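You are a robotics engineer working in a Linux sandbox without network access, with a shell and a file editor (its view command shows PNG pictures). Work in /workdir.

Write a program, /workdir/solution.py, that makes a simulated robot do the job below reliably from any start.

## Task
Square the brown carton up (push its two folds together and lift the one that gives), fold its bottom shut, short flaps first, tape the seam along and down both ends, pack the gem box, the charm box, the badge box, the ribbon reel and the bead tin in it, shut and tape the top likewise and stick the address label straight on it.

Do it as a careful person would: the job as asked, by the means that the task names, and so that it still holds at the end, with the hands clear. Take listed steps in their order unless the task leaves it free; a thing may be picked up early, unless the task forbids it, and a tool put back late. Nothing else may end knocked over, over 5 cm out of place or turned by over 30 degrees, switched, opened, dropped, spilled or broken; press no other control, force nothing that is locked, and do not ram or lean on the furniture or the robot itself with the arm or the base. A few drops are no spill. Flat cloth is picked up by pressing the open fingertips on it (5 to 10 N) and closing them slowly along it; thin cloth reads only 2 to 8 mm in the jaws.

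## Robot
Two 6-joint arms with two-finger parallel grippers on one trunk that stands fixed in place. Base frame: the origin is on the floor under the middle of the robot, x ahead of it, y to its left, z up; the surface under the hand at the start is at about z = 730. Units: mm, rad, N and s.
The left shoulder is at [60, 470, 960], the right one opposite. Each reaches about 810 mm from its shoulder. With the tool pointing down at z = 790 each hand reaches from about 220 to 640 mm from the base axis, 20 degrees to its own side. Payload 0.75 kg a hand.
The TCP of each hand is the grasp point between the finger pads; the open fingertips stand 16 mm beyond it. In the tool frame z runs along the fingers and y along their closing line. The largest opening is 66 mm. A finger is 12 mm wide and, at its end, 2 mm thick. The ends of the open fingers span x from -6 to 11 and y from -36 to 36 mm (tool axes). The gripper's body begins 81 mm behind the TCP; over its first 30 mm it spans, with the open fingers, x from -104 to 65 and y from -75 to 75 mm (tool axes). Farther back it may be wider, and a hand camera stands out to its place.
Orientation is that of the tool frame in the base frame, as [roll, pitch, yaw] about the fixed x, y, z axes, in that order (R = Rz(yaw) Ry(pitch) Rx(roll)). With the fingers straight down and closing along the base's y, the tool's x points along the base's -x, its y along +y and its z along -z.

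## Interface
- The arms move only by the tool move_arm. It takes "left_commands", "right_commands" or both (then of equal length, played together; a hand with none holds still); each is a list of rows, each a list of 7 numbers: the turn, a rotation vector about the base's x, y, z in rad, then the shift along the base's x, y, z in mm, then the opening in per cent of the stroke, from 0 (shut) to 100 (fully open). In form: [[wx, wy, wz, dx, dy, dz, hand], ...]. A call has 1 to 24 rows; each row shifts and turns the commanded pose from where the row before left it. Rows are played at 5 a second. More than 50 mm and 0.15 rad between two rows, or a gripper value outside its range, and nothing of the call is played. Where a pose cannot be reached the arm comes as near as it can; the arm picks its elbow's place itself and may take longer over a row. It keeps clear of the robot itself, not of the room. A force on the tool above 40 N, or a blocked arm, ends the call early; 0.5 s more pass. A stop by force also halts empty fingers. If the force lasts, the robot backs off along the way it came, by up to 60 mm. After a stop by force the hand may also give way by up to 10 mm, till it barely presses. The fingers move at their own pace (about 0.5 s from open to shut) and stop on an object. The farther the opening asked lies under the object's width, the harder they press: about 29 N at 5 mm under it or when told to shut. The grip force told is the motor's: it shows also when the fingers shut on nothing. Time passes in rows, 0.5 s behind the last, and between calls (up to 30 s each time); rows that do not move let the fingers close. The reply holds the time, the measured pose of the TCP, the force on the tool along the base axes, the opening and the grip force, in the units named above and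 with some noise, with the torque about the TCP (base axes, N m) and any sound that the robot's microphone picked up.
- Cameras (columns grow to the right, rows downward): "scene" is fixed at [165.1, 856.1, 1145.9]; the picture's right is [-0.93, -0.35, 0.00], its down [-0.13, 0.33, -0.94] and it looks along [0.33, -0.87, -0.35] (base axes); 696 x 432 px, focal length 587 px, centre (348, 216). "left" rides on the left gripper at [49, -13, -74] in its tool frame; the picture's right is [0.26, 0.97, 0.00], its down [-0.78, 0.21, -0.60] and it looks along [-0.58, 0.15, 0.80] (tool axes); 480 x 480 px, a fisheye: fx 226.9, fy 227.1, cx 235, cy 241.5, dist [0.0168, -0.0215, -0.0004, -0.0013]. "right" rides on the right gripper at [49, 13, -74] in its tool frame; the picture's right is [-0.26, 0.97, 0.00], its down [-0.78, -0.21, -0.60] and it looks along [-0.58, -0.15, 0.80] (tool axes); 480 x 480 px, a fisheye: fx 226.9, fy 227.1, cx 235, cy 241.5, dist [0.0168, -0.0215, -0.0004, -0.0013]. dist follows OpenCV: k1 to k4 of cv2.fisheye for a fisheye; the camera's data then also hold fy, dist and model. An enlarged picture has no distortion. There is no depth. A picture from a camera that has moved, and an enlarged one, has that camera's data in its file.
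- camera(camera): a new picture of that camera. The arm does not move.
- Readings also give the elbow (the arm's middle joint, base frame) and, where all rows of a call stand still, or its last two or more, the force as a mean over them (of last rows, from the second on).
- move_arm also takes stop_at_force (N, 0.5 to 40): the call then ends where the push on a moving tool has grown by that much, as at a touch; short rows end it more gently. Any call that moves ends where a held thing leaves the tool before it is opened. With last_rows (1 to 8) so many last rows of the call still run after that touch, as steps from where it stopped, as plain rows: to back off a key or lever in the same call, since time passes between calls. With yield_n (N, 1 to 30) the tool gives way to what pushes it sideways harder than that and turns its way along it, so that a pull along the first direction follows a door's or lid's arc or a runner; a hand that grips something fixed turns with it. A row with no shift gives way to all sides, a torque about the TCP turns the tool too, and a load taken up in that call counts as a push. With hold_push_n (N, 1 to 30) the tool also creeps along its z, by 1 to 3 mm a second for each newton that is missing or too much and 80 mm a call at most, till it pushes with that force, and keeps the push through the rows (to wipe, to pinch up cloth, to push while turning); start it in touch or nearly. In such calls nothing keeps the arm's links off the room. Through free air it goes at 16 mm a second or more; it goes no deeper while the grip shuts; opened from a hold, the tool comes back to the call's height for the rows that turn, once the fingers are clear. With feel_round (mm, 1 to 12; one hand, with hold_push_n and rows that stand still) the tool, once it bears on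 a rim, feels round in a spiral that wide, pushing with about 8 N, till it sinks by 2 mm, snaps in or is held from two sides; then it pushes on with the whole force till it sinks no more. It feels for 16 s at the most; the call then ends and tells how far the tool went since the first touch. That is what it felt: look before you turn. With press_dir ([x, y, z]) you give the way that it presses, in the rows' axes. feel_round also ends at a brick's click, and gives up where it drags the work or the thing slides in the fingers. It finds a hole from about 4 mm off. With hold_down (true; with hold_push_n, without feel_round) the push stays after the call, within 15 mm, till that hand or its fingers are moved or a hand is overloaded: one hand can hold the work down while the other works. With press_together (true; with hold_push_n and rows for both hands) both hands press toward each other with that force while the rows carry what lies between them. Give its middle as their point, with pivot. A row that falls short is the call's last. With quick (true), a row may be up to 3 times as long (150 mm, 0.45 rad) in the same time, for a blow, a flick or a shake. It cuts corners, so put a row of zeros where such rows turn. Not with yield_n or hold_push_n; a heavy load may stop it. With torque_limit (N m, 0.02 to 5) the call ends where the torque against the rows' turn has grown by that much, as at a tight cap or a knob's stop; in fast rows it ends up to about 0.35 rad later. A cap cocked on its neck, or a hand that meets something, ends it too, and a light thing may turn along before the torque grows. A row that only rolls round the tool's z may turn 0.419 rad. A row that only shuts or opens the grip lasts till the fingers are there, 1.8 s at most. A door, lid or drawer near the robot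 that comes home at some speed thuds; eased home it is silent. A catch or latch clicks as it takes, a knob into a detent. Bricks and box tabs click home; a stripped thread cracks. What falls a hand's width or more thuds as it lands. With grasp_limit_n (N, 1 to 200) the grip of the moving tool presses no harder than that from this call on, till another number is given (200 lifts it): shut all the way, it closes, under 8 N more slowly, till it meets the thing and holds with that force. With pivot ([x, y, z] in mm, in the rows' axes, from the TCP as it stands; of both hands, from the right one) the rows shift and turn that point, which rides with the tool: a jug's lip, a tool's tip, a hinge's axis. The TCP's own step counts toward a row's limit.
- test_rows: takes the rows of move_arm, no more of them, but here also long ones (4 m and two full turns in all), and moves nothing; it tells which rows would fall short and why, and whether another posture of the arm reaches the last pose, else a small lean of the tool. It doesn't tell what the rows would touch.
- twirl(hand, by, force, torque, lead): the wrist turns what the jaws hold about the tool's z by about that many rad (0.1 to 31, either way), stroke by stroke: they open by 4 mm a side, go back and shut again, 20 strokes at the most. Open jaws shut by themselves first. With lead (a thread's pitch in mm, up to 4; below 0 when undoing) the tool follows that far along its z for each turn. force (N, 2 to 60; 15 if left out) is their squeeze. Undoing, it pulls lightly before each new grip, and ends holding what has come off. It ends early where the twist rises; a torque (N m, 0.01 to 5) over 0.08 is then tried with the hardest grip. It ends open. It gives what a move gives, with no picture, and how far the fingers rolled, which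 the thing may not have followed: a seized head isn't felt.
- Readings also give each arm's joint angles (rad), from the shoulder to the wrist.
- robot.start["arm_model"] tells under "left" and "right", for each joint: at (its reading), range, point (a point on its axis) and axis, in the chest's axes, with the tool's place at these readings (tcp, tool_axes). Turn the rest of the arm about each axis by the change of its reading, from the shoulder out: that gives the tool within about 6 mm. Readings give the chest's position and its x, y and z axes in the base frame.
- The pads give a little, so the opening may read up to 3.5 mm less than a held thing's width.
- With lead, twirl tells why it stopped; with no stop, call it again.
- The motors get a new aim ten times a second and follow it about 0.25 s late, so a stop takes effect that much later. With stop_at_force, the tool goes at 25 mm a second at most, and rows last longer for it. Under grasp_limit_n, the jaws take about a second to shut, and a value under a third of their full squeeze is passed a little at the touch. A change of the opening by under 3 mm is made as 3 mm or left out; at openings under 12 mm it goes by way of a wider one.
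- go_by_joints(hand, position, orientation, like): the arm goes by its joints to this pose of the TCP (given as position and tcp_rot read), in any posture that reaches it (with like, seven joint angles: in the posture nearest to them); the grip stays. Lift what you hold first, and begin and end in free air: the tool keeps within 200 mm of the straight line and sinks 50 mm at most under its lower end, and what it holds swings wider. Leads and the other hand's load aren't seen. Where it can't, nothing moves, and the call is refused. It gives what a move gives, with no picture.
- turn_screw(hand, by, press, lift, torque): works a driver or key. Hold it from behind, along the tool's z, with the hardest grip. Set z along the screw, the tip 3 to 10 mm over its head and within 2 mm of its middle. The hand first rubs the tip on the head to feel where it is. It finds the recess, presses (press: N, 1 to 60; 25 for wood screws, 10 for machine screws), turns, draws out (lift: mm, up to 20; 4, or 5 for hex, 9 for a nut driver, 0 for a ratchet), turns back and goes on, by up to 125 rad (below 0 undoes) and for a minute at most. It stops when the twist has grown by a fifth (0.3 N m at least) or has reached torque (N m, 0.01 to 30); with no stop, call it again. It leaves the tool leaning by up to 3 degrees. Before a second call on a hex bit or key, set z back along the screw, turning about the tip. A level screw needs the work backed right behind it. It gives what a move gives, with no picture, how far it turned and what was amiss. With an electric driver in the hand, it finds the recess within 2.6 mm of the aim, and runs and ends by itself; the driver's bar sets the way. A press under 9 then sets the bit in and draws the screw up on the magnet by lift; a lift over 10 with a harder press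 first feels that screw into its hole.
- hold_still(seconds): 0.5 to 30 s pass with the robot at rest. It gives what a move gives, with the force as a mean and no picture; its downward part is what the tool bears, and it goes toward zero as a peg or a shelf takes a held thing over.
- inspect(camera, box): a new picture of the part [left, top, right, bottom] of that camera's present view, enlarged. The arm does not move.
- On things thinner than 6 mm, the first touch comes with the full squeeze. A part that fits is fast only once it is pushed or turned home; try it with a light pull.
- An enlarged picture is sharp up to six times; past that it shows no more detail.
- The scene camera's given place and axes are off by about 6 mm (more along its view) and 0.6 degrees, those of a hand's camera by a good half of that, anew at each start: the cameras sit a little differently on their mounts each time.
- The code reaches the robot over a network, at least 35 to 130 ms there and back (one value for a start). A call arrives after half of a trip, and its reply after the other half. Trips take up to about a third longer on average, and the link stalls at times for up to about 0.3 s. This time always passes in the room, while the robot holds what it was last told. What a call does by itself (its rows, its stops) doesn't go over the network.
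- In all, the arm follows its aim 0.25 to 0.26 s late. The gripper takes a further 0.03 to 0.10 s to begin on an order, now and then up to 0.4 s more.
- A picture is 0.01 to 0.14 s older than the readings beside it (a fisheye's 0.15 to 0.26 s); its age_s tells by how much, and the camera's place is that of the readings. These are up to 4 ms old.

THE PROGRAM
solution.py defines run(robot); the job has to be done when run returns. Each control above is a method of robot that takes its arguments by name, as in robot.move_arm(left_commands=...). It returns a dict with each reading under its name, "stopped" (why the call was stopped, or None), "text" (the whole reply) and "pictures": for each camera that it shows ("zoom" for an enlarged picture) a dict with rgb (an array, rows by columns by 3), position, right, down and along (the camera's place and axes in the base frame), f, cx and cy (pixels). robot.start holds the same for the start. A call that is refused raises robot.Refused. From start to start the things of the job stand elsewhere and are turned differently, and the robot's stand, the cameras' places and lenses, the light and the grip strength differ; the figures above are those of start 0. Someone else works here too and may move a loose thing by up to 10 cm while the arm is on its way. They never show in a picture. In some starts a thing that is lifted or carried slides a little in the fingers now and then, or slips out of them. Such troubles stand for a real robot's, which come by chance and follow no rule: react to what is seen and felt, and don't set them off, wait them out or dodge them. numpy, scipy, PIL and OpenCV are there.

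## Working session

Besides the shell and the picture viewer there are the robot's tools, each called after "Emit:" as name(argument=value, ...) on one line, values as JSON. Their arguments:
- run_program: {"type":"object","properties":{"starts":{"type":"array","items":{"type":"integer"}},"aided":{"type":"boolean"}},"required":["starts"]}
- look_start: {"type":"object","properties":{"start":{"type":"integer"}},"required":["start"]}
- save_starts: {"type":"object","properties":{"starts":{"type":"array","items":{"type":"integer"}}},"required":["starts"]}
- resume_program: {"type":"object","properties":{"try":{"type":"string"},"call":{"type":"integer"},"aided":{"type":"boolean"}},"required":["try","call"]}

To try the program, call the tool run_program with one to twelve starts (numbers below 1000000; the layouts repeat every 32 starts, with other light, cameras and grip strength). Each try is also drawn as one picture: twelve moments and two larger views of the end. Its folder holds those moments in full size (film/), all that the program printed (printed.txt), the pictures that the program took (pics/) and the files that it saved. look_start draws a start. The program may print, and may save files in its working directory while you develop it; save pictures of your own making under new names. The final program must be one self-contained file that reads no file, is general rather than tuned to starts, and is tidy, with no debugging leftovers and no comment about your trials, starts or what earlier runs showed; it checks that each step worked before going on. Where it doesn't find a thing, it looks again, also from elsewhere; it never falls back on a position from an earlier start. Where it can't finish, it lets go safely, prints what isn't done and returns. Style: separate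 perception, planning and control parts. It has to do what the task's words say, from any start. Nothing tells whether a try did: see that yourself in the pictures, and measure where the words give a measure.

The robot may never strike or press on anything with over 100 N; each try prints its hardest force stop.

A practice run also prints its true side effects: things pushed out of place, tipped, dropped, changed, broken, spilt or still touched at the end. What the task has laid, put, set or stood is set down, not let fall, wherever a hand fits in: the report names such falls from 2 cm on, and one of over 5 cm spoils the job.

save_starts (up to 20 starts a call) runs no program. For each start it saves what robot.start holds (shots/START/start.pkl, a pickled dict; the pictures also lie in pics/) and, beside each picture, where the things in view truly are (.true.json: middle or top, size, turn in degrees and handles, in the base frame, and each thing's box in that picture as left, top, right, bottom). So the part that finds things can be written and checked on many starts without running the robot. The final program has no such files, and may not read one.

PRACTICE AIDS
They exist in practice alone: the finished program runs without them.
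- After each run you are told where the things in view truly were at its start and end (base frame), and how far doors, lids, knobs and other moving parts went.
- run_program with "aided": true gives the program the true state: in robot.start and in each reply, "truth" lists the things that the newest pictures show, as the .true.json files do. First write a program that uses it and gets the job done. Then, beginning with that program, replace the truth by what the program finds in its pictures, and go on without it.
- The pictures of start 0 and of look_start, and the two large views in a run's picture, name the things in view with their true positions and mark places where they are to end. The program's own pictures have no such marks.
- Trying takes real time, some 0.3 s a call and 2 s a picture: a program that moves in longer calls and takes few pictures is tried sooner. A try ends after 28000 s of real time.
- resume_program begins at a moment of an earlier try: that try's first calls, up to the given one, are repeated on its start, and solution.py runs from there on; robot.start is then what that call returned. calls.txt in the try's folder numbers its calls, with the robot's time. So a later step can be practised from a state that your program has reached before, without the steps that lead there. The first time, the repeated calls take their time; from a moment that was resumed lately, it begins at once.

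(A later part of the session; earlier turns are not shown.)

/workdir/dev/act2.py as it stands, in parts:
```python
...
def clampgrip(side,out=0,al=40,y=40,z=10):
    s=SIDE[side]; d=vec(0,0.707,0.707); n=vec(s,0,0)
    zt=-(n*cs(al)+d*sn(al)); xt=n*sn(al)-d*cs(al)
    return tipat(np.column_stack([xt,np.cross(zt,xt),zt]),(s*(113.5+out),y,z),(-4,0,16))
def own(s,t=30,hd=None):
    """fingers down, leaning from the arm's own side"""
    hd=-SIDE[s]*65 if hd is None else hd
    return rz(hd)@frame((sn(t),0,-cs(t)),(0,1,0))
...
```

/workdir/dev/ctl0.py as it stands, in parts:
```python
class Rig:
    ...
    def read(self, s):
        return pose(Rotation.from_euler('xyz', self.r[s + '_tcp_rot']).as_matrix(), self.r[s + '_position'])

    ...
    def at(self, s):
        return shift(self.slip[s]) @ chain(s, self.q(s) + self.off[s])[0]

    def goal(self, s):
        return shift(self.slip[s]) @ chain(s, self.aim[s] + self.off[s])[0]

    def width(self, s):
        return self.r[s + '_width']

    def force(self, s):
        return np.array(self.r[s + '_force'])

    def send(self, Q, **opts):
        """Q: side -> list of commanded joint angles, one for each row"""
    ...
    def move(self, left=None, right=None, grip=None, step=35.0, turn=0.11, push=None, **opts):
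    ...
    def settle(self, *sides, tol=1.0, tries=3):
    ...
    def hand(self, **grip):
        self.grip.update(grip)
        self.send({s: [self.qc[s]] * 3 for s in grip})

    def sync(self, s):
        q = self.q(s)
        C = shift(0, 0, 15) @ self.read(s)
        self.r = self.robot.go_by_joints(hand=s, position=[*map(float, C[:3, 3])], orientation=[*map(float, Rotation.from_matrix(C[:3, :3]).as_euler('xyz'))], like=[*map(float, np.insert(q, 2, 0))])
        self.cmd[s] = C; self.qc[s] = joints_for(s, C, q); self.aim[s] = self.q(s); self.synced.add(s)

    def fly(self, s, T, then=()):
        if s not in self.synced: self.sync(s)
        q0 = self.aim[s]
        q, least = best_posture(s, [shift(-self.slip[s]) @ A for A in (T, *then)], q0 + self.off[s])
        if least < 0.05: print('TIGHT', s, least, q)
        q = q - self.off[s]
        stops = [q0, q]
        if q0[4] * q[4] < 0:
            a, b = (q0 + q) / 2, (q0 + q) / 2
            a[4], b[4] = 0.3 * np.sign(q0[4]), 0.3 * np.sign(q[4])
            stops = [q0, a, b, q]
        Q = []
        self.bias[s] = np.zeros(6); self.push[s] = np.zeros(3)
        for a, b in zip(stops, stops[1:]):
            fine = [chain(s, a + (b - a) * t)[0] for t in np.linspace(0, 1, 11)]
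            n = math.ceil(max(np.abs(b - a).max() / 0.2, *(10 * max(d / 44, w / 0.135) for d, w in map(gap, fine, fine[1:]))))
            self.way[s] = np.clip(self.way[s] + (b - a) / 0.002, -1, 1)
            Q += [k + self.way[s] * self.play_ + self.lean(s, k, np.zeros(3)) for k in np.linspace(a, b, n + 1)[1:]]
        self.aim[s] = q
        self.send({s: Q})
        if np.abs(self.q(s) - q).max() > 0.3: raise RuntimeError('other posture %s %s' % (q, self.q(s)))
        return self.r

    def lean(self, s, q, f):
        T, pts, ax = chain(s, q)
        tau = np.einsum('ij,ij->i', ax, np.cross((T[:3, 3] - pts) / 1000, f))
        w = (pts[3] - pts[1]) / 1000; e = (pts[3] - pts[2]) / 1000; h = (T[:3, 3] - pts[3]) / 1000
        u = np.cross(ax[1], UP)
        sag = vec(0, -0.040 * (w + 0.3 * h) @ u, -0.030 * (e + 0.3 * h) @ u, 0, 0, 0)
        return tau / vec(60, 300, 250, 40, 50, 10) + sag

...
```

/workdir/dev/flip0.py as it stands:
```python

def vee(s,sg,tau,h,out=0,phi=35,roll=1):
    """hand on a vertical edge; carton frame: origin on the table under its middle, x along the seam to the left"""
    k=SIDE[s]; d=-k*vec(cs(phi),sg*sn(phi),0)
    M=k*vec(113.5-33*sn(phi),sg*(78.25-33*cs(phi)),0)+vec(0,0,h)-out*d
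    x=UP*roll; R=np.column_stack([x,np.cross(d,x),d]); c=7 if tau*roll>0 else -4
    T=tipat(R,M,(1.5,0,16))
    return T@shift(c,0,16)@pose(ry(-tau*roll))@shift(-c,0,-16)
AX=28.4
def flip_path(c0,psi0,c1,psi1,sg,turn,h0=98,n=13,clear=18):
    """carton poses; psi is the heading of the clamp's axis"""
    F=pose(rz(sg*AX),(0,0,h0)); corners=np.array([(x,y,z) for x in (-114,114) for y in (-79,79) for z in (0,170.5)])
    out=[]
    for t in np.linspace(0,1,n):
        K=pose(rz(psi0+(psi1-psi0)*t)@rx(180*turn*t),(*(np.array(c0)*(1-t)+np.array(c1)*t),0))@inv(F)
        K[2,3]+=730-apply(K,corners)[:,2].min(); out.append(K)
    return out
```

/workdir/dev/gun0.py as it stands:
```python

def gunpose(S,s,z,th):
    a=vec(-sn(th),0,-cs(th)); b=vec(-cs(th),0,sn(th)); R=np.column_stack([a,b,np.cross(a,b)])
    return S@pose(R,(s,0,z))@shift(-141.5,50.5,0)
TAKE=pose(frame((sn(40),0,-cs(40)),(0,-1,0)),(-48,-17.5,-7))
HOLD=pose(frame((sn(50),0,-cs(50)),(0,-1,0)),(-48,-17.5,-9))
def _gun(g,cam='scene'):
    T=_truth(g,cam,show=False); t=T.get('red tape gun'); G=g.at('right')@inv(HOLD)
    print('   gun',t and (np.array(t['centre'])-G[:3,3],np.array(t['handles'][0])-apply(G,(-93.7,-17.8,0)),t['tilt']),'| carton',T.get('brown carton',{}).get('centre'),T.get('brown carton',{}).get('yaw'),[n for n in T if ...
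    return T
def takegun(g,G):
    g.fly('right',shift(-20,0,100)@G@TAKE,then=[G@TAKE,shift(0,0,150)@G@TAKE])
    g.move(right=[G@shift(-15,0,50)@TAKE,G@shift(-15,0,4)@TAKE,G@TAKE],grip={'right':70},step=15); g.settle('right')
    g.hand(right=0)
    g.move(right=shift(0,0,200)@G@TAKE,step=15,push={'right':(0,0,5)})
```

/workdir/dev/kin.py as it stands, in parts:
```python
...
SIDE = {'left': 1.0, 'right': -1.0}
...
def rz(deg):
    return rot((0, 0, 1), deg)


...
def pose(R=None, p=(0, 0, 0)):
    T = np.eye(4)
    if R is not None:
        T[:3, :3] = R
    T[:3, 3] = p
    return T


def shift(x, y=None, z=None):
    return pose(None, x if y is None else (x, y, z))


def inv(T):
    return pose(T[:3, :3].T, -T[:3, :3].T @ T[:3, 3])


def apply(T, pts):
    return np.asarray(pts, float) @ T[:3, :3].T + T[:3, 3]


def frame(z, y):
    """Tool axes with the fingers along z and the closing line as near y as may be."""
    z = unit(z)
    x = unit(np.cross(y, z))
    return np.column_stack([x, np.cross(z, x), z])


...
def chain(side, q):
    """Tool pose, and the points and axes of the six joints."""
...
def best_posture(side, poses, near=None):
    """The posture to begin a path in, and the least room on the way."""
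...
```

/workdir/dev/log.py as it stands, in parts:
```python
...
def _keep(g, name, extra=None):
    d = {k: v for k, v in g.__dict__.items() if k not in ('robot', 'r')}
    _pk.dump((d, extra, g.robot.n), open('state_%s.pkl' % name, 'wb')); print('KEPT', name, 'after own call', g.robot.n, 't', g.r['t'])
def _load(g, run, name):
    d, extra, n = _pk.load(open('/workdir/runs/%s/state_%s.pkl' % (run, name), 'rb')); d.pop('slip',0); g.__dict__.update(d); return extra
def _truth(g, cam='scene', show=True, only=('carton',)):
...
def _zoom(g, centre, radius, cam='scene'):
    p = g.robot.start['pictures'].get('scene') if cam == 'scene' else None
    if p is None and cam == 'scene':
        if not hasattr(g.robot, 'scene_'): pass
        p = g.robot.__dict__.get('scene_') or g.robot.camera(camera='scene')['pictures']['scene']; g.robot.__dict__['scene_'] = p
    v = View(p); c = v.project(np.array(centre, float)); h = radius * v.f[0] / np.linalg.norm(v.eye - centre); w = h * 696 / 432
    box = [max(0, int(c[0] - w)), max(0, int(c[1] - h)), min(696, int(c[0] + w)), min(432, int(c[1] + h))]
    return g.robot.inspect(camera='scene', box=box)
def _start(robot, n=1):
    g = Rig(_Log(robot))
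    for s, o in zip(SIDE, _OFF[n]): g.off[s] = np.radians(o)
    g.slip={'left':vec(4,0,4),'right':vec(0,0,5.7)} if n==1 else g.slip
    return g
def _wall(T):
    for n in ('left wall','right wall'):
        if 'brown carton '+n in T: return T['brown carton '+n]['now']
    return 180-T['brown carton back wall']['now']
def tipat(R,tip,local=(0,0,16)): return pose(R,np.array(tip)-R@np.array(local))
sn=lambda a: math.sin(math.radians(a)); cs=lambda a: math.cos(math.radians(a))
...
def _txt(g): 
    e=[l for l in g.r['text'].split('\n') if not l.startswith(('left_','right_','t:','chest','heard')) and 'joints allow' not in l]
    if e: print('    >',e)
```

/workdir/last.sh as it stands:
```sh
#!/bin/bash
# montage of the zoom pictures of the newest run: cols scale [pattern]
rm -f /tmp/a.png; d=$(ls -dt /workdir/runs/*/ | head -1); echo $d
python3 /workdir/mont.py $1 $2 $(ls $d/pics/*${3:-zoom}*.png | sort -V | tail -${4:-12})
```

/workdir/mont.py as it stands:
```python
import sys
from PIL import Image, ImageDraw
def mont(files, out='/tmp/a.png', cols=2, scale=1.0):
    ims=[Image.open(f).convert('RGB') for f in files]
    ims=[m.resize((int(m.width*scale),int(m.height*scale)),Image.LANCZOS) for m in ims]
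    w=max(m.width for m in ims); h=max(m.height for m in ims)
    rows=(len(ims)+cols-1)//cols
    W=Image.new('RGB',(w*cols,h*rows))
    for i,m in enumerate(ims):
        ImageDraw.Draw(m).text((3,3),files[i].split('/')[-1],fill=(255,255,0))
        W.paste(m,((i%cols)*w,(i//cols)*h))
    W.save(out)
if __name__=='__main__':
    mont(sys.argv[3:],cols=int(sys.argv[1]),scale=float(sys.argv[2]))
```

```bash
cd /workdir/dev; python3 - <<'E'
s=open('ctl0.py').read()
a=s.index("    def fly("); b=s.index("    def lean(")
s=s[:a]+'''    def jump(self, s, q):
        c = q + self.lean(s, q, np.zeros(3)); C = chain(s, c)[0]
        self.r = self.robot.go_by_joints(hand=s, position=[*map(float, C[:3, 3])], orientation=[*map(float, Rotation.from_matrix(C[:3, :3]).as_euler('xyz'))], like=[*map(float, np.insert(c, 2, 0))])
        self.cmd[s] = C; self.qc[s] = c; self.aim[s] = q; self.way[s][:] = 0

    def swing(self, s, b):
        a = self.aim[s]
        fine = [chain(s, a + (b - a) * t)[0] for t in np.linspace(0, 1, 11)]
        n = max(1, math.ceil(max(np.abs(b - a).max() / 0.2, *(10 * max(d / 44, w / 0.135) for d, w in map(gap, fine, fine[1:])))))
        self.way[s] = np.clip(self.way[s] + (b - a) / 0.002, -1, 1); self.aim[s] = b
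        self.send({s: [k + self.way[s] * self.play_ + self.lean(s, k, np.zeros(3)) for k in np.linspace(a, b, n + 1)[1:]]})

    def fly(self, s, T, then=()):
        if s not in self.synced: self.sync(s)
        q0 = self.aim[s]
        q, least = best_posture(s, [shift(-self.slip[s]) @ A for A in (T, *then)], q0 + self.off[s])
        if least < 0.05: print('TIGHT', s, least, q)
        q = q - self.off[s]
        self.bias[s] = np.zeros(6); self.push[s] = np.zeros(3)
        if q0[4] * q[4] < 0:
            a, b = (q0 + q) / 2, (q0 + q) / 2
            a[4], b[4] = 0.3 * np.sign(q0[4]), 0.3 * np.sign(q[4])
            self.swing(s, a); self.jump(s, b)
        self.swing(s, q)
        if np.abs(self.q(s) - q).max() > 0.3: raise RuntimeError('other posture %s %s' % (q, self.q(s)))
        return self.r

'''+s[b:]
open('ctl0.py','w').write(s)
E
cat > e36.py <<'E'
def run(robot):
    g=_start(robot); _load(g,'054_start1','touch')
    B0=pose(rz(143),(433,-70,851))
    g.move(*[B0@clampgrip(s,30,y=25,z=0) for s in SIDE]); g.move(*[B0@clampgrip(s,30,y=25,z=170) for s in SIDE])
    N=13; ts=np.linspace(0,1,N); P=flip_path((433,-70),114.6,(440,0),95,-1,1,n=N); F=pose(rz(-AX),(0,0,98))
    H=lambda s,K,t,out=0,up=0: shift(0,0,up)@K@vee(s,-1,35*cs(180*t),98,out)
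    def z(tag,K,pic=False):
        T=_truth(g,show=False); c=T['brown carton']
        print(tag,g.robot.n,c['centre'],c['yaw'],c['tilt'],'want',apply(K,(0,76.5,121)),_wall(T),*[g.at(s)[:3,3]-g.goal(s)[:3,3] for s in SIDE],*[g.force(s) for s in SIDE])
        if pic: _zoom(g,(435,-40,880),200)
    for s in SIDE: g.fly(s,H(s,P[0],0,45,130),then=[H(s,K,t) for K,t in zip(P,ts)])
    g.move(*[H(s,P[0],0,45) for s in SIDE],grip={'left':100,'right':100}); g.move(*[H(s,P[0],0,10) for s in SIDE]); g.move(*[H(s,P[0],0) for s in SIDE],step=5); z('touch',P[0])
    push=lambda K,f=8: {s:-SIDE[s]*f*(K@F)[:3,0] for s in SIDE}
    g.move(*[[H(s,P[0],0)]*3 for s in SIDE],push=push(P[0])); z('clamp',P[0],True); _keep(g,'clamp')
    g.move(*[H(s,P[0],0,up=20) for s in SIDE],push=push(P[0]),step=5); z('up',shift(0,0,20)@P[0])
    for i in range(1,N,3):
        g.move(*[[H(s,P[k],ts[k],up=20) for k in range(i,i+3)] for s in SIDE],push=push(P[i+2]),step=15,turn=0.08); z('turn',shift(0,0,20)@P[i+2],True)
    g.move(*[H(s,P[-1],1,up=-2) for s in SIDE],push=push(P[-1]),step=5); z('down',P[-1])
    g.move(*[[H(s,P[-1],1,up=-2)]*3 for s in SIDE]); g.move(*[H(s,P[-1],1,45,10) for s in SIDE],step=10); g.move(*[H(s,P[-1],1,60,150) for s in SIDE]); z('free',P[-1],True)
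    _keep(g,'flipped')
E
./mk.sh kin.py cam.py ctl0.py log.py gun0.py act2.py flip0.py e36.py
```

```text
(no output)
```

Emit:
resume_program(try="054_start1", call=248, aided=true)

```text
start 1: the program ran to its end; ended at 386 s after 34 calls; force stops 0; side effects: none; picture: runs/066_start1/film.png
truly, at the start (base frame, mm): brown carton middle [460.0, 80.0, 732.0], turned -90.0 degrees; gem box middle [380.0, 421.0, 744.0], turned -55.0 degrees; brown carton inside top [420.0, 80.0, 808.0], turned -90.0 degrees; charm box middle [486.0, 463.0, 745.0], turned 130.0 degrees; badge box middle [359.0, 238.0, 742.0], turned -20.0 degrees; ribbon reel middle [455.0, 284.0, 744.0], turned 162.0 degrees; bead tin middle [622.0, 427.0, 743.0], turned 68.0 degrees; address label middle [515.0, -440.0, 805.0], turned -90.0 degrees; brown carton back bottom flap middle [376.0, -70.0, 741.0], turned to 0.0 degrees (shut 90.0, open 0.0); brown carton back wall middle [460.0, -70.0, 741.0], turned to 178.0 degrees (shut 90.0, open 0.0); brown carton front bottom flap middle [376.0, 80.0, 732.0], turned to 0.0 degrees (shut 90.0, open 0.0); brown carton left bottom flap middle [380.0, 115.0, 738.0], turned to 0.0 degrees (shut 90.0, open 0.0); brown carton left wall middle [460.0, 115.0, 738.0], turned to 2.0 degrees (shut 90.0, open 0.0); brown carton back top flap middle [544.0, -70.0, 741.0], turned to 0.0 degrees (shut 90.0, open 0.0); brown carton front top flap middle [544.0, 80.0, 732.0], turned to 0.0 degrees (shut 90.0, open 0.0); brown carton left top flap middle [540.0, 115.0, 738.0], turned to 0.0 degrees (shut 90.0, open 0.0)
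truly, at the end (base frame, mm): brown carton middle [507.0, -28.0, 777.0], turned -115.0 degrees; gem box middle [380.0, 421.0, 744.0], turned -55.0 degrees; charm box middle [486.0, 463.0, 745.0], turned 130.0 degrees; badge box middle [359.0, 238.0, 742.0], turned -20.0 degrees; ribbon reel middle [455.0, 284.0, 744.0], turned 162.0 degrees; bead tin middle [622.0, 427.0, 743.0], turned 68.0 degrees; address label middle [515.0, -440.0, 805.0], turned -90.0 degrees; brown carton right top flap middle [391.0, -95.0, 857.0], turned to -0.0 degrees (shut 90.0, open 0.0); brown carton left top flap middle [484.0, 108.0, 857.0], turned to -0.0 degrees (shut 90.0, open 0.0); brown carton back top flap middle [369.0, 41.0, 861.0], turned to -0.1 degrees (shut 90.0, open 0.0); brown carton front top flap middle [506.0, -28.0, 861.0], turned to 0.9 degrees (shut 90.0, open 0.0); brown carton right wall middle [391.0, -95.0, 777.0], turned to 92.1 degrees (shut 90.0, open 0.0); brown carton left wall middle [484.0, 108.0, 777.0], turned to 92.1 degrees (shut 90.0, open 0.0); red tape gun middle [504.0, -276.0, 759.0], turned 2.0 degrees; brown carton back wall middle [369.0, 41.0, 777.0], turned to 87.9 degrees (shut 90.0, open 0.0); brown carton left bottom flap middle [467.0, 74.0, 736.0], turned to 89.8 degrees (shut 90.0, open 0.0)
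truly, parts that move: brown carton back bottom flap turns from 90 (shut) to 0 (open) degrees: 0 at the start, 0 to 90.3 on the way, 90.1 at the end; brown carton back wall turns from 90 (shut) to 0 (open) degrees: 178 at the start, 87.7 to 178 on the way, 87.9 at the end; brown carton front bottom flap turns from 90 (shut) to 0 (open) degrees: 0 at the start, 0 to 90.2 on the way, 90.2 at the end; brown carton left bottom flap turns from 90 (shut) to 0 (open) degrees: 0 at the start, 0 to 90 on the way, 89.8 at the end; brown carton left wall turns from 90 (shut) to 0 (open) degrees: 2 at the start, 2 to 92.3 on the way, 92.1 at the end; brown carton back top flap turns from 90 (shut) to 0 (open) degrees: 0 at the start, -0.1 to 0 on the way, -0.1 at the end; brown carton front top flap turns from 90 (shut) to 0 (open) degrees: 0 at the start, 0 to 1.3 on the way, 0.9 at the end; brown carton left top flap turns from 90 (shut) to 0 (open) degrees: 0 at the start, 0 to 0 on the way, -0 at the end
touch 10 [388.0, -129.0, 851.0] -37.0 90 want [ 387.  -131.1  851. ] 92.3 [-1.   1.7 -2.9] [ 2.1 -3.7 -2.9] [-6.6  7.2  3.5] [11.   1.2 -5.6]
clamp 12 [388.0, -130.0, 852.0] -37.0 90 want [ 387.  -131.1  851. ] 92.3 [-1.5  0.  -2.9] [ 1.5 -3.4 -1.8] [-3.8 10.   3.4] [17.4 -7.3 -7.1]
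KEPT clamp after own call 13 t 363.8
up 15 [386.0, -130.0, 870.0] -37.0 90 want [ 387.  -131.1  871. ] 92.3 [-3.1 -0.6 -3.4] [ 0.3 -3.5 -5.2] [-1.7  5.9 -7.6] [ 8.4 -9.1 -6.3]
turn 17 [418.0, -95.0, 967.0] -49.0 128 want [417.5 -97.3 970.6] 92.2 [-2.3 -0.  -3.4] [ 1.1 -1.4 -5.4] [-12.2  14.4   3.8] [-11.  -14.    0.6]
turn 20 [468.0, -62.0, 936.0] -76.0 151 want [468.  -64.3 941. ] 92.2 [ 0.2  1.6 -2.8] [-1.1  0.1 -5.9] [-0.1  8.2  3.1] [14.1 -8.  -9.3]
turn 23 [504.0, -39.0, 916.0] -102.0 129 want [507.4 -42.4 920.1] 92.2 [ 0.2  1.5 -2.7] [-1.9  1.7 -2.7] [ 6.2  4.8 -9.9] [11.  -7.3 -6.8]
turn 26 [504.0, -28.0, 794.0] -114.0 90 want [510.2 -30.4 799.5] 92.2 [-1.7 -0.3 -1.9] [-2.4  0.6 -4.1] [-10.   12.9   2.7] [ -9.2 -14.3   2.4]
down 29 [505.0, -28.0, 777.0] -114.0 90 want [510.2 -30.4 779.5] 92.2 [-0.8  0.4  1.8] [-1.9  1.7  0.4] [-8.8 15.6 10.3] [-10.1 -16.2   8.1]
free 33 [507.0, -28.0, 777.0] -115.0 90 want [510.2 -30.4 779.5] 92.1 [-0.2  0.2 -0.3] [-0.3  0.7  0.1] [-0.9 -1.1 -7.1] [-2.3  0.2 -4.3]
KEPT flipped after own call 34 t 385.6
```

```bash
cd /workdir; ./last.sh 3 0.6
```

```text
/workdir/runs/066_start1/
```

View /tmp/a.png

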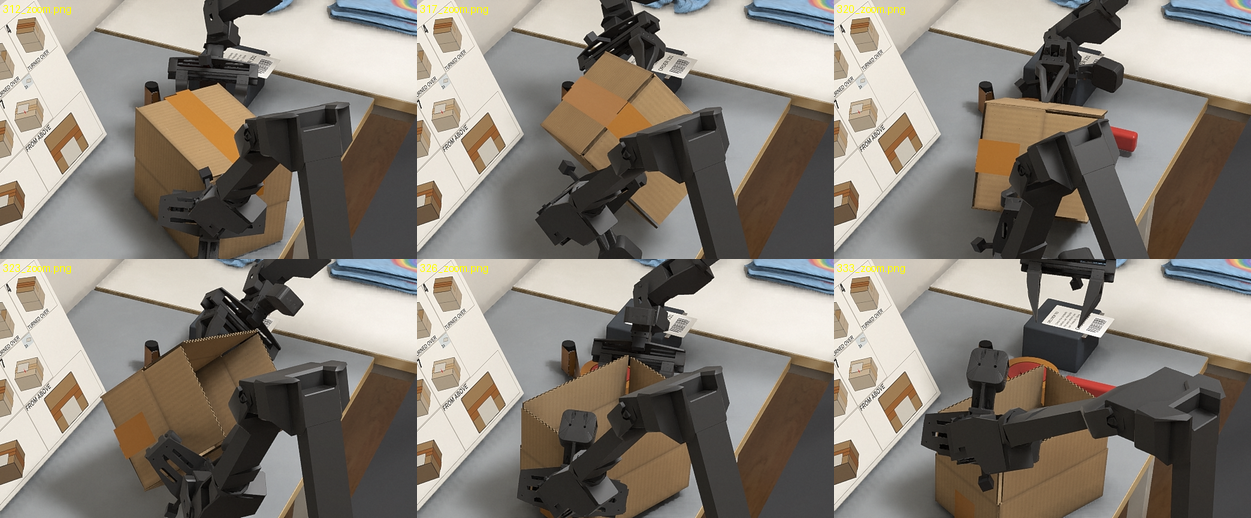

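```bash
cd /workdir
cd dev; cat > e37.py <<'E'
def run(robot):
    g=_start(robot); S=_load(g,'064_start1','mid')
    L=pose(rz(0),(515,-440,805))
    def z(tag,pic=True,cam='scene'):
        T=_truth(g,show=False); t=T.get('address label'); _txt(g)
        print(tag,g.robot.n,t and {k:v for k,v in t.items() if k in('centre','yaw','tilt','size','foot_top_z')},apply(g.at('right'),(0,0,16)),g.force('right'),g.width('right'))
        if pic: _zoom(g,apply(g.at('right'),(0,0,30)),90)
    g.move(shift(-60,200,40)@g.goal('left'))
    G=lambda x,t=20,h=0: L@tipat(frame((cs(t),0,-sn(t)),(0,0,1)),(x,0,h),(1.5,0,16))
    g.move(right=shift(-30,-100,60)@g.goal('right'))
    g.fly('right',G(-110,30,80),then=[G(-40)])
    g.move(right=G(-75),grip={'right':45}); g.settle('right'); z('near'); g.robot.camera(camera='right'); g.robot.inspect(camera='right',box=[130,100,370,340])
    g.move(right=G(-40),step=8); g.settle('right'); z('around')
    g.hand(right=0); z('shut'); _keep(g,'pinched')
    for d in (10,30,60,100):
        g.move(right=G(-40-d,20,d*0.2),step=5); z('pull %d'%d)
    g.move(right=G(-140,20,100),step=10); z('up'); g.robot.inspect(camera='right',box=[130,100,370,340]); _keep(g,'held')
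E
./mk.sh kin.py cam.py ctl0.py log.py gun0.py act2.py flip0.py e37.py
```

```text
(no output)
```

Emit:
resume_program(try="064_start1", call=259, aided=true)

```text
start 1: the program crashed; ended at 392 s after 32 calls; force stops 0; side effects: oc label is still touched; oc label does not stay where it was left; picture: runs/067_start1/film.png
truly, at the start (base frame, mm): brown carton middle [460.0, 80.0, 732.0], turned -90.0 degrees; gem box middle [380.0, 421.0, 744.0], turned -55.0 degrees; brown carton inside top [420.0, 80.0, 808.0], turned -90.0 degrees; charm box middle [486.0, 463.0, 745.0], turned 130.0 degrees; badge box middle [359.0, 238.0, 742.0], turned -20.0 degrees; ribbon reel middle [455.0, 284.0, 744.0], turned 162.0 degrees; bead tin middle [622.0, 427.0, 743.0], turned 68.0 degrees; address label middle [515.0, -440.0, 805.0], turned -90.0 degrees; brown carton back bottom flap middle [376.0, -70.0, 741.0], turned to 0.0 degrees (shut 90.0, open 0.0); brown carton back wall middle [460.0, -70.0, 741.0], turned to 178.0 degrees (shut 90.0, open 0.0); brown carton front bottom flap middle [376.0, 80.0, 732.0], turned to 0.0 degrees (shut 90.0, open 0.0); brown carton left bottom flap middle [380.0, 115.0, 738.0], turned to 0.0 degrees (shut 90.0, open 0.0); brown carton left wall middle [460.0, 115.0, 738.0], turned to 2.0 degrees (shut 90.0, open 0.0); brown carton back top flap middle [544.0, -70.0, 741.0], turned to 0.0 degrees (shut 90.0, open 0.0); brown carton front top flap middle [544.0, 80.0, 732.0], turned to 0.0 degrees (shut 90.0, open 0.0); brown carton left top flap middle [540.0, 115.0, 738.0], turned to 0.0 degrees (shut 90.0, open 0.0)
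truly, at the end (base frame, mm): brown carton middle [364.0, -33.0, 851.0], turned -77.0 degrees; gem box middle [380.0, 421.0, 744.0], turned -55.0 degrees; brown carton inside top [439.0, -16.0, 891.0], turned -77.0 degrees; charm box middle [486.0, 463.0, 745.0], turned 130.0 degrees; badge box middle [359.0, 238.0, 742.0], turned -20.0 degrees; ribbon reel middle [455.0, 284.0, 744.0], turned 162.0 degrees; bead tin middle [622.0, 427.0, 743.0], turned 68.0 degrees; address label middle [427.0, -441.0, 816.0], turned -90.0 degrees; label feeder middle [541.0, -440.0, 767.0], turned -90.0 degrees; red tape gun middle [504.0, -276.0, 759.0], turned 2.0 degrees; brown carton left wall middle [413.0, 96.0, 851.0], turned to 92.3 degrees (shut 90.0, open 0.0); brown carton left bottom flap middle [423.0, 59.0, 893.0], turned to 90.0 degrees (shut 90.0, open 0.0); brown carton left top flap middle [412.0, 96.0, 771.0], turned to -0.6 degrees (shut 90.0, open 0.0); brown carton back bottom flap middle [475.0, -1.0, 897.0], turned to 90.3 degrees (shut 90.0, open 0.0); brown carton front bottom flap middle [401.0, -25.0, 897.0], turned to 90.2 degrees (shut 90.0, open 0.0); brown carton back wall middle [512.0, 8.0, 851.0], turned to 87.7 degrees (shut 90.0, open 0.0)
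truly, parts that move: brown carton back bottom flap turns from 90 (shut) to 0 (open) degrees: 0 at the start, 0 to 90.3 on the way, 90.3 at the end; brown carton back wall turns from 90 (shut) to 0 (open) degrees: 178 at the start, 87.7 to 178 on the way, 87.7 at the end; brown carton front bottom flap turns from 90 (shut) to 0 (open) degrees: 0 at the start, 0 to 90.2 on the way, 90.2 at the end; brown carton left bottom flap turns from 90 (shut) to 0 (open) degrees: 0 at the start, 0 to 90 on the way, 90 at the end; brown carton left wall turns from 90 (shut) to 0 (open) degrees: 2 at the start, 2 to 92.3 on the way, 92.3 at the end; brown carton back top flap turns from 90 (shut) to 0 (open) degrees: 0 at the start, 0 to 0 on the way, 0 at the end; brown carton front top flap turns from 90 (shut) to 0 (open) degrees: 0 at the start, -1.1 to 0 on the way, -1.1 at the end; brown carton left top flap turns from 90 (shut) to 0 (open) degrees: 0 at the start, -0.6 to 0 on the way, -0.6 at the end
near 8 {'centre': [515.0, -440.0, 805.0], 'size': [76.0, 114.0, 0.0], 'yaw': -90.0, 'tilt': 0, 'foot_top_z': [804.0, 806.0]} [ 439.3 -440.5  802.1] [-2.3 -0.5  5.5] 29.9
around 16 {'centre': [515.0, -440.0, 805.0], 'size': [76.0, 114.0, 0.0], 'yaw': -90.0, 'tilt': 0, 'foot_top_z': [804.0, 806.0]} [ 473.7 -440.9  802.5] [ 1.7 -1.   2.7] 29.9
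shut 19 {'centre': [516.0, -440.0, 811.0], 'size': [76.0, 114.0, 0.0], 'yaw': -90.0, 'tilt': 0, 'foot_top_z': [805.0, 817.0]} [ 475.  -441.8  808. ] [-5.1 -2.   7.1] 0.3
KEPT pinched after own call 20 t 383.4
pull 10 22 {'centre': [508.0, -440.0, 811.0], 'size': [76.0, 114.0, 0.0], 'yaw': -90.0, 'tilt': 0, 'foot_top_z': [805.0, 817.0]} [ 466.9 -441.8  808.8] [ 4.8 -0.8 -8.6] 0.3
pull 30 25 {'centre': [487.0, -439.0, 812.0], 'size': [76.0, 114.0, 0.0], 'yaw': -90.0, 'tilt': 3, 'foot_top_z': [805.0, 820.0]} [ 445.9 -441.   811. ] [ 3.5 -0.9 -9. ] 0.3
pull 60 28 {'centre': [457.0, -440.0, 815.0], 'size': [76.0, 114.0, 0.0], 'yaw': -90.0, 'tilt': 11, 'foot_top_z': [805.0, 826.0]} [ 416.4 -441.2  817.9] [ 5.3 -1.1 -7.8] 0.3
STOP None ["right hand out of reach, approached as far as the arm can: row 7 (row 7: the arm would meet the robot's body; short by 5.0 mm and 0.0 rad)"]
    > ["right hand out of reach, approached as far as the arm can: row 7 (row 7: the arm would meet the robot's body; short by 5.0 mm and 0.0 rad)"]
pull 100 31 {'centre': [427.0, -441.0, 816.0], 'size': [76.0, 114.0, 0.0], 'yaw': -90.0, 'tilt': 10, 'foot_top_z': [805.0, 826.0]} [ 387.4 -441.9  818.1] [ 4.2 -1.  -0.3] 0.3
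Traceback (most recent call last):
  File "solution.py", line 578, in run
    g.move(right=G(-140,20,100),step=10); z('up'); g.robot.inspect(camera='right',box=[130,100,370,340]); _keep(g,'held')
    ~~~~~~^^^^^^^^^^^^^^^^^^^^^^^^^^^^^^
  File "solution.py", line 324, in move
    if nq is None: raise RuntimeError('out of reach %s %s' % (s, T[:3, 3]))
                   ^^^^^^^^^^^^^^^^^^^^^^^^^^^^^^^^^^^^^^^^^^^^^^^^^^^^^^^^
RuntimeError: out of reach right [ 362.7 -441.6  891.2]
```

```bash
cd /workdir; ./last.sh 3 0.62
```

```text
/workdir/runs/067_start1/
```

View /tmp/a.png

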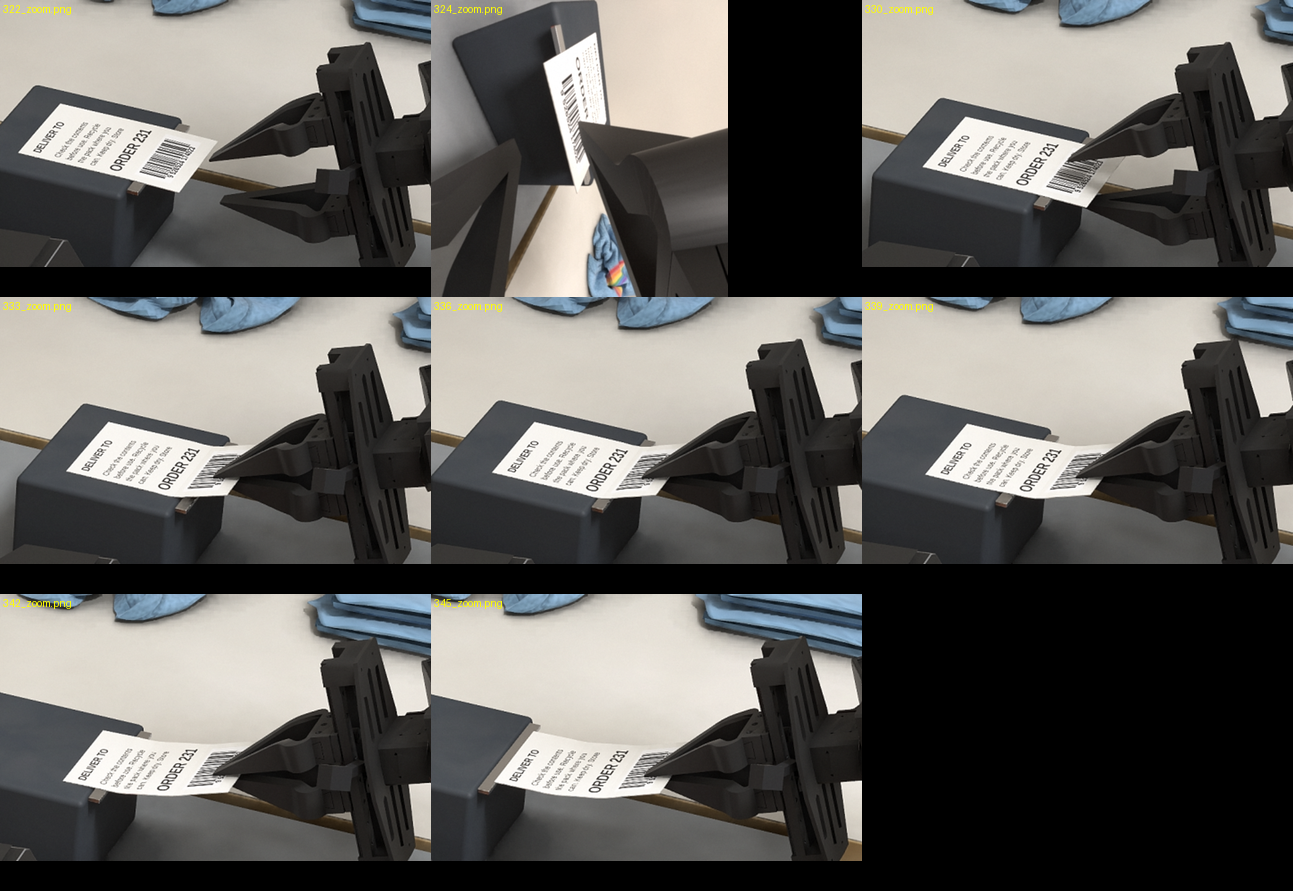

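```bash
cd /workdir/dev; cat > e38.py <<'E'
def run(robot):
    g=_start(robot); _load(g,'067_start1','pinched'); S=pose(rz(103),(439,-16,899))
    L=pose(rz(0),(515,-440,805))
    def z(tag,pic=True,cam='scene'):
        T=_truth(g,show=False); t=T.get('address label'); _txt(g)
        print(tag,g.robot.n,t and (apply(inv(S),t['centre']),t['yaw'],t['tilt'],t['foot_top_z']),apply(inv(S)@g.at('right'),(0,0,16)),g.force('right'),g.width('right'),T.get('brown carton',{}).get('centre'))
        if pic: _zoom(g,apply(g.at('right'),(0,0,40)),90)
    G=lambda x,t=20,h=0: L@tipat(frame((cs(t),0,-sn(t)),(0,0,1)),(x,0,h),(1.5,0,16))
    g.move(right=G(-45,20,30),step=5); z('lift'); g.move(right=G(-45,30,150),step=15); z('up')
    P=lambda x,h,t=30: S@tipat(frame((cs(t),0,-sn(t)),(0,0,1)),(x,35,h),(1.5,0,16))
    g.move(right=[tipat(rz(60)@G(0,30)[:3,:3],(440,-250,1000),(1.5,0,16)),P(-40,100)]); z('over'); _keep(g,'over')
    for h in (60,40,20,8):
        g.move(right=P(-40,h),step=5); z('h%d'%h)
    H=lambda x,h: tipat(own('left'),apply(S,(x,35,h)),(-4,0,16))
    g.fly('left',H(35,60)); g.move(H(35,0),grip={'left':0},step=8); g.move(H(35,-1),push={'left':(0,0,-6)}); z('press')
    g.hand(right=40); z('open'); g.move(right=P(-70,12),step=4); z('out'); g.move(right=P(-100,80)); z('away')
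    g.move(H(-45,-1),push={'left':(0,0,-5)},step=8); z('wipe'); g.move(H(-45,0)); g.move(H(-45,60)); z('done')
E
./mk.sh kin.py cam.py ctl0.py log.py gun0.py act2.py flip0.py e38.py
```

```text
(no output)
```

Emit:
resume_program(try="067_start1", call=279, aided=true)

```text
start 1: the program ran to its end; ended at 417 s after 43 calls; force stops 0; side effects: none; picture: runs/068_start1/film.png
truly, at the start (base frame, mm): brown carton middle [460.0, 80.0, 732.0], turned -90.0 degrees; gem box middle [380.0, 421.0, 744.0], turned -55.0 degrees; brown carton inside top [420.0, 80.0, 808.0], turned -90.0 degrees; charm box middle [486.0, 463.0, 745.0], turned 130.0 degrees; badge box middle [359.0, 238.0, 742.0], turned -20.0 degrees; ribbon reel middle [455.0, 284.0, 744.0], turned 162.0 degrees; bead tin middle [622.0, 427.0, 743.0], turned 68.0 degrees; address label middle [515.0, -440.0, 805.0], turned -90.0 degrees; brown carton back bottom flap middle [376.0, -70.0, 741.0], turned to 0.0 degrees (shut 90.0, open 0.0); brown carton back wall middle [460.0, -70.0, 741.0], turned to 178.0 degrees (shut 90.0, open 0.0); brown carton front bottom flap middle [376.0, 80.0, 732.0], turned to 0.0 degrees (shut 90.0, open 0.0); brown carton left bottom flap middle [380.0, 115.0, 738.0], turned to 0.0 degrees (shut 90.0, open 0.0); brown carton left wall middle [460.0, 115.0, 738.0], turned to 2.0 degrees (shut 90.0, open 0.0); brown carton back top flap middle [544.0, -70.0, 741.0], turned to 0.0 degrees (shut 90.0, open 0.0); brown carton front top flap middle [544.0, 80.0, 732.0], turned to 0.0 degrees (shut 90.0, open 0.0); brown carton left top flap middle [540.0, 115.0, 738.0], turned to 0.0 degrees (shut 90.0, open 0.0)
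truly, at the end (base frame, mm): brown carton middle [387.0, -105.0, 851.0], turned -77.0 degrees; gem box middle [380.0, 421.0, 744.0], turned -55.0 degrees; brown carton inside top [462.0, -87.0, 891.0], turned -77.0 degrees; charm box middle [486.0, 463.0, 745.0], turned 130.0 degrees; badge box middle [359.0, 238.0, 742.0], turned -20.0 degrees; ribbon reel middle [455.0, 284.0, 744.0], turned 162.0 degrees; bead tin middle [622.0, 427.0, 743.0], turned 68.0 degrees; address label middle [424.0, -91.0, 900.0], turned 15.0 degrees; brown carton front bottom flap middle [425.0, -96.0, 897.0], turned to 90.3 degrees (shut 90.0, open 0.0); brown carton left bottom flap middle [446.0, -12.0, 893.0], turned to 90.0 degrees (shut 90.0, open 0.0); brown carton right bottom flap middle [477.0, -156.0, 893.0], turned to 90.0 degrees (shut 90.0, open 0.0); brown carton back bottom flap middle [498.0, -72.0, 897.0], turned to 90.2 degrees (shut 90.0, open 0.0); brown carton left wall middle [436.0, 25.0, 851.0], turned to 92.3 degrees (shut 90.0, open 0.0); brown carton right wall middle [488.0, -193.0, 851.0], turned to 92.3 degrees (shut 90.0, open 0.0); brown carton back wall middle [535.0, -63.0, 851.0], turned to 87.7 degrees (shut 90.0, open 0.0); brown carton front top flap middle [388.0, -105.0, 768.0], turned to 0.6 degrees (shut 90.0, open 0.0)
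truly, parts that move: brown carton back bottom flap turns from 90 (shut) to 0 (open) degrees: 0 at the start, 0 to 90.3 on the way, 90.2 at the end; brown carton back wall turns from 90 (shut) to 0 (open) degrees: 178 at the start, 87.7 to 178 on the way, 87.7 at the end; brown carton front bottom flap turns from 90 (shut) to 0 (open) degrees: 0 at the start, 0 to 90.3 on the way, 90.3 at the end; brown carton left bottom flap turns from 90 (shut) to 0 (open) degrees: 0 at the start, 0 to 90 on the way, 90 at the end; brown carton left wall turns from 90 (shut) to 0 (open) degrees: 2 at the start, 2 to 92.3 on the way, 92.3 at the end; brown carton back top flap turns from 90 (shut) to 0 (open) degrees: 0 at the start, 0 to 0 on the way, 0 at the end; brown carton front top flap turns from 90 (shut) to 0 (open) degrees: 0 at the start, -3 to 0.6 on the way, 0.6 at the end; brown carton left top flap turns from 90 (shut) to 0 (open) degrees: 0 at the start, -0.6 to 0 on the way, -0.6 at the end
lift 2 (array([-427.9,   26.9,  -75. ]), -90.0, 21, [805.0, 844.0]) [-421.4   64.3  -64.2] [ 3.5 -1.  -9.7] 0.3 [364.0, -33.0, 851.0]
up 6 (array([-427.2,   39.1,   31. ]), -90.0, 42, [894.0, 965.0]) [-421.6   66.2   55.7] [-0.2  1.1 -6.8] 0.3 [364.0, -33.0, 851.0]
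over 9 (array([-4.1, 40. , 68. ]), 15.0, 44, [930.0, 1003.0]) [-36.7  38.7  94.8] [-10.2  -5.8  -0.8] 0.3 [364.0, -33.0, 851.0]
KEPT over after own call 10 t 392.9
h60 12 (array([-0.4, 38.1, 34. ]), 15.0, 39, [899.0, 967.0]) [-36.1  37.4  57.9] [ 1.5 -0.5  4.4] 0.3 [364.0, -33.0, 851.0]
h40 15 (array([ 5.6, 37.7, 23. ]), 14.0, 25, [898.0, 946.0]) [-36.   37.4  37.4] [ 1.2 -0.3  3.5] 0.3 [364.0, -33.0, 851.0]
h20 18 (array([ 8.5, 37. , 13. ]), 15.0, 10, [898.0, 926.0]) [-35.6  37.5  17.4] [1.3 0.7 3.5] 0.3 [364.0, -32.0, 851.0]
h8 21 (array([ 8.3, 36.1, 10. ]), 14.0, 1, [899.0, 919.0]) [-35.6  36.7   9.5] [ 2.1 -0.1  5.4] 0.3 [365.0, -31.0, 851.0]
press 26 (array([ 8.1, 35.1,  9. ]), 14.0, 0, [898.0, 918.0]) [-36.3  35.7   8.6] [ 1.8 -0.4  4.5] 0.3 [366.0, -31.0, 851.0]
open 29 (array([ 6.1, 35.5,  4. ]), 14.0, 0, [898.0, 908.0]) [-34.3  35.7  11.2] [0.2 0.9 6.2] 25.2 [366.0, -31.0, 851.0]
out 32 (array([ 5.9, 34.6,  1. ]), 14.0, 0, [898.0, 901.0]) [-63.4  38.4  12.2] [ 8.4  6.9 -2. ] 25.8 [366.0, -31.0, 851.0]
away 35 (array([ 5.9, 34.6,  1. ]), 14.0, 0, [898.0, 901.0]) [-95.3  36.3  77.5] [-0.6  0.8 -6.5] 26.4 [367.0, -31.0, 851.0]
wipe 38 (array([-67.2,  24.7,   1. ]), 15.0, 0, [898.0, 901.0]) [-95.4  35.8  79.6] [ 0.7  1.6 -4.9] 26.4 [393.0, -101.0, 851.0]
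done 42 (array([-69.7,  31.5,   1. ]), 15.0, 0, [898.0, 901.0]) [-95.6  35.6  80.1] [ 2.1  1.3 -3.1] 26.4 [387.0, -105.0, 851.0]
```

```bash
cd /workdir; ./last.sh 4 0.48 zoom 13
```

```text
/workdir/runs/068_start1/
```

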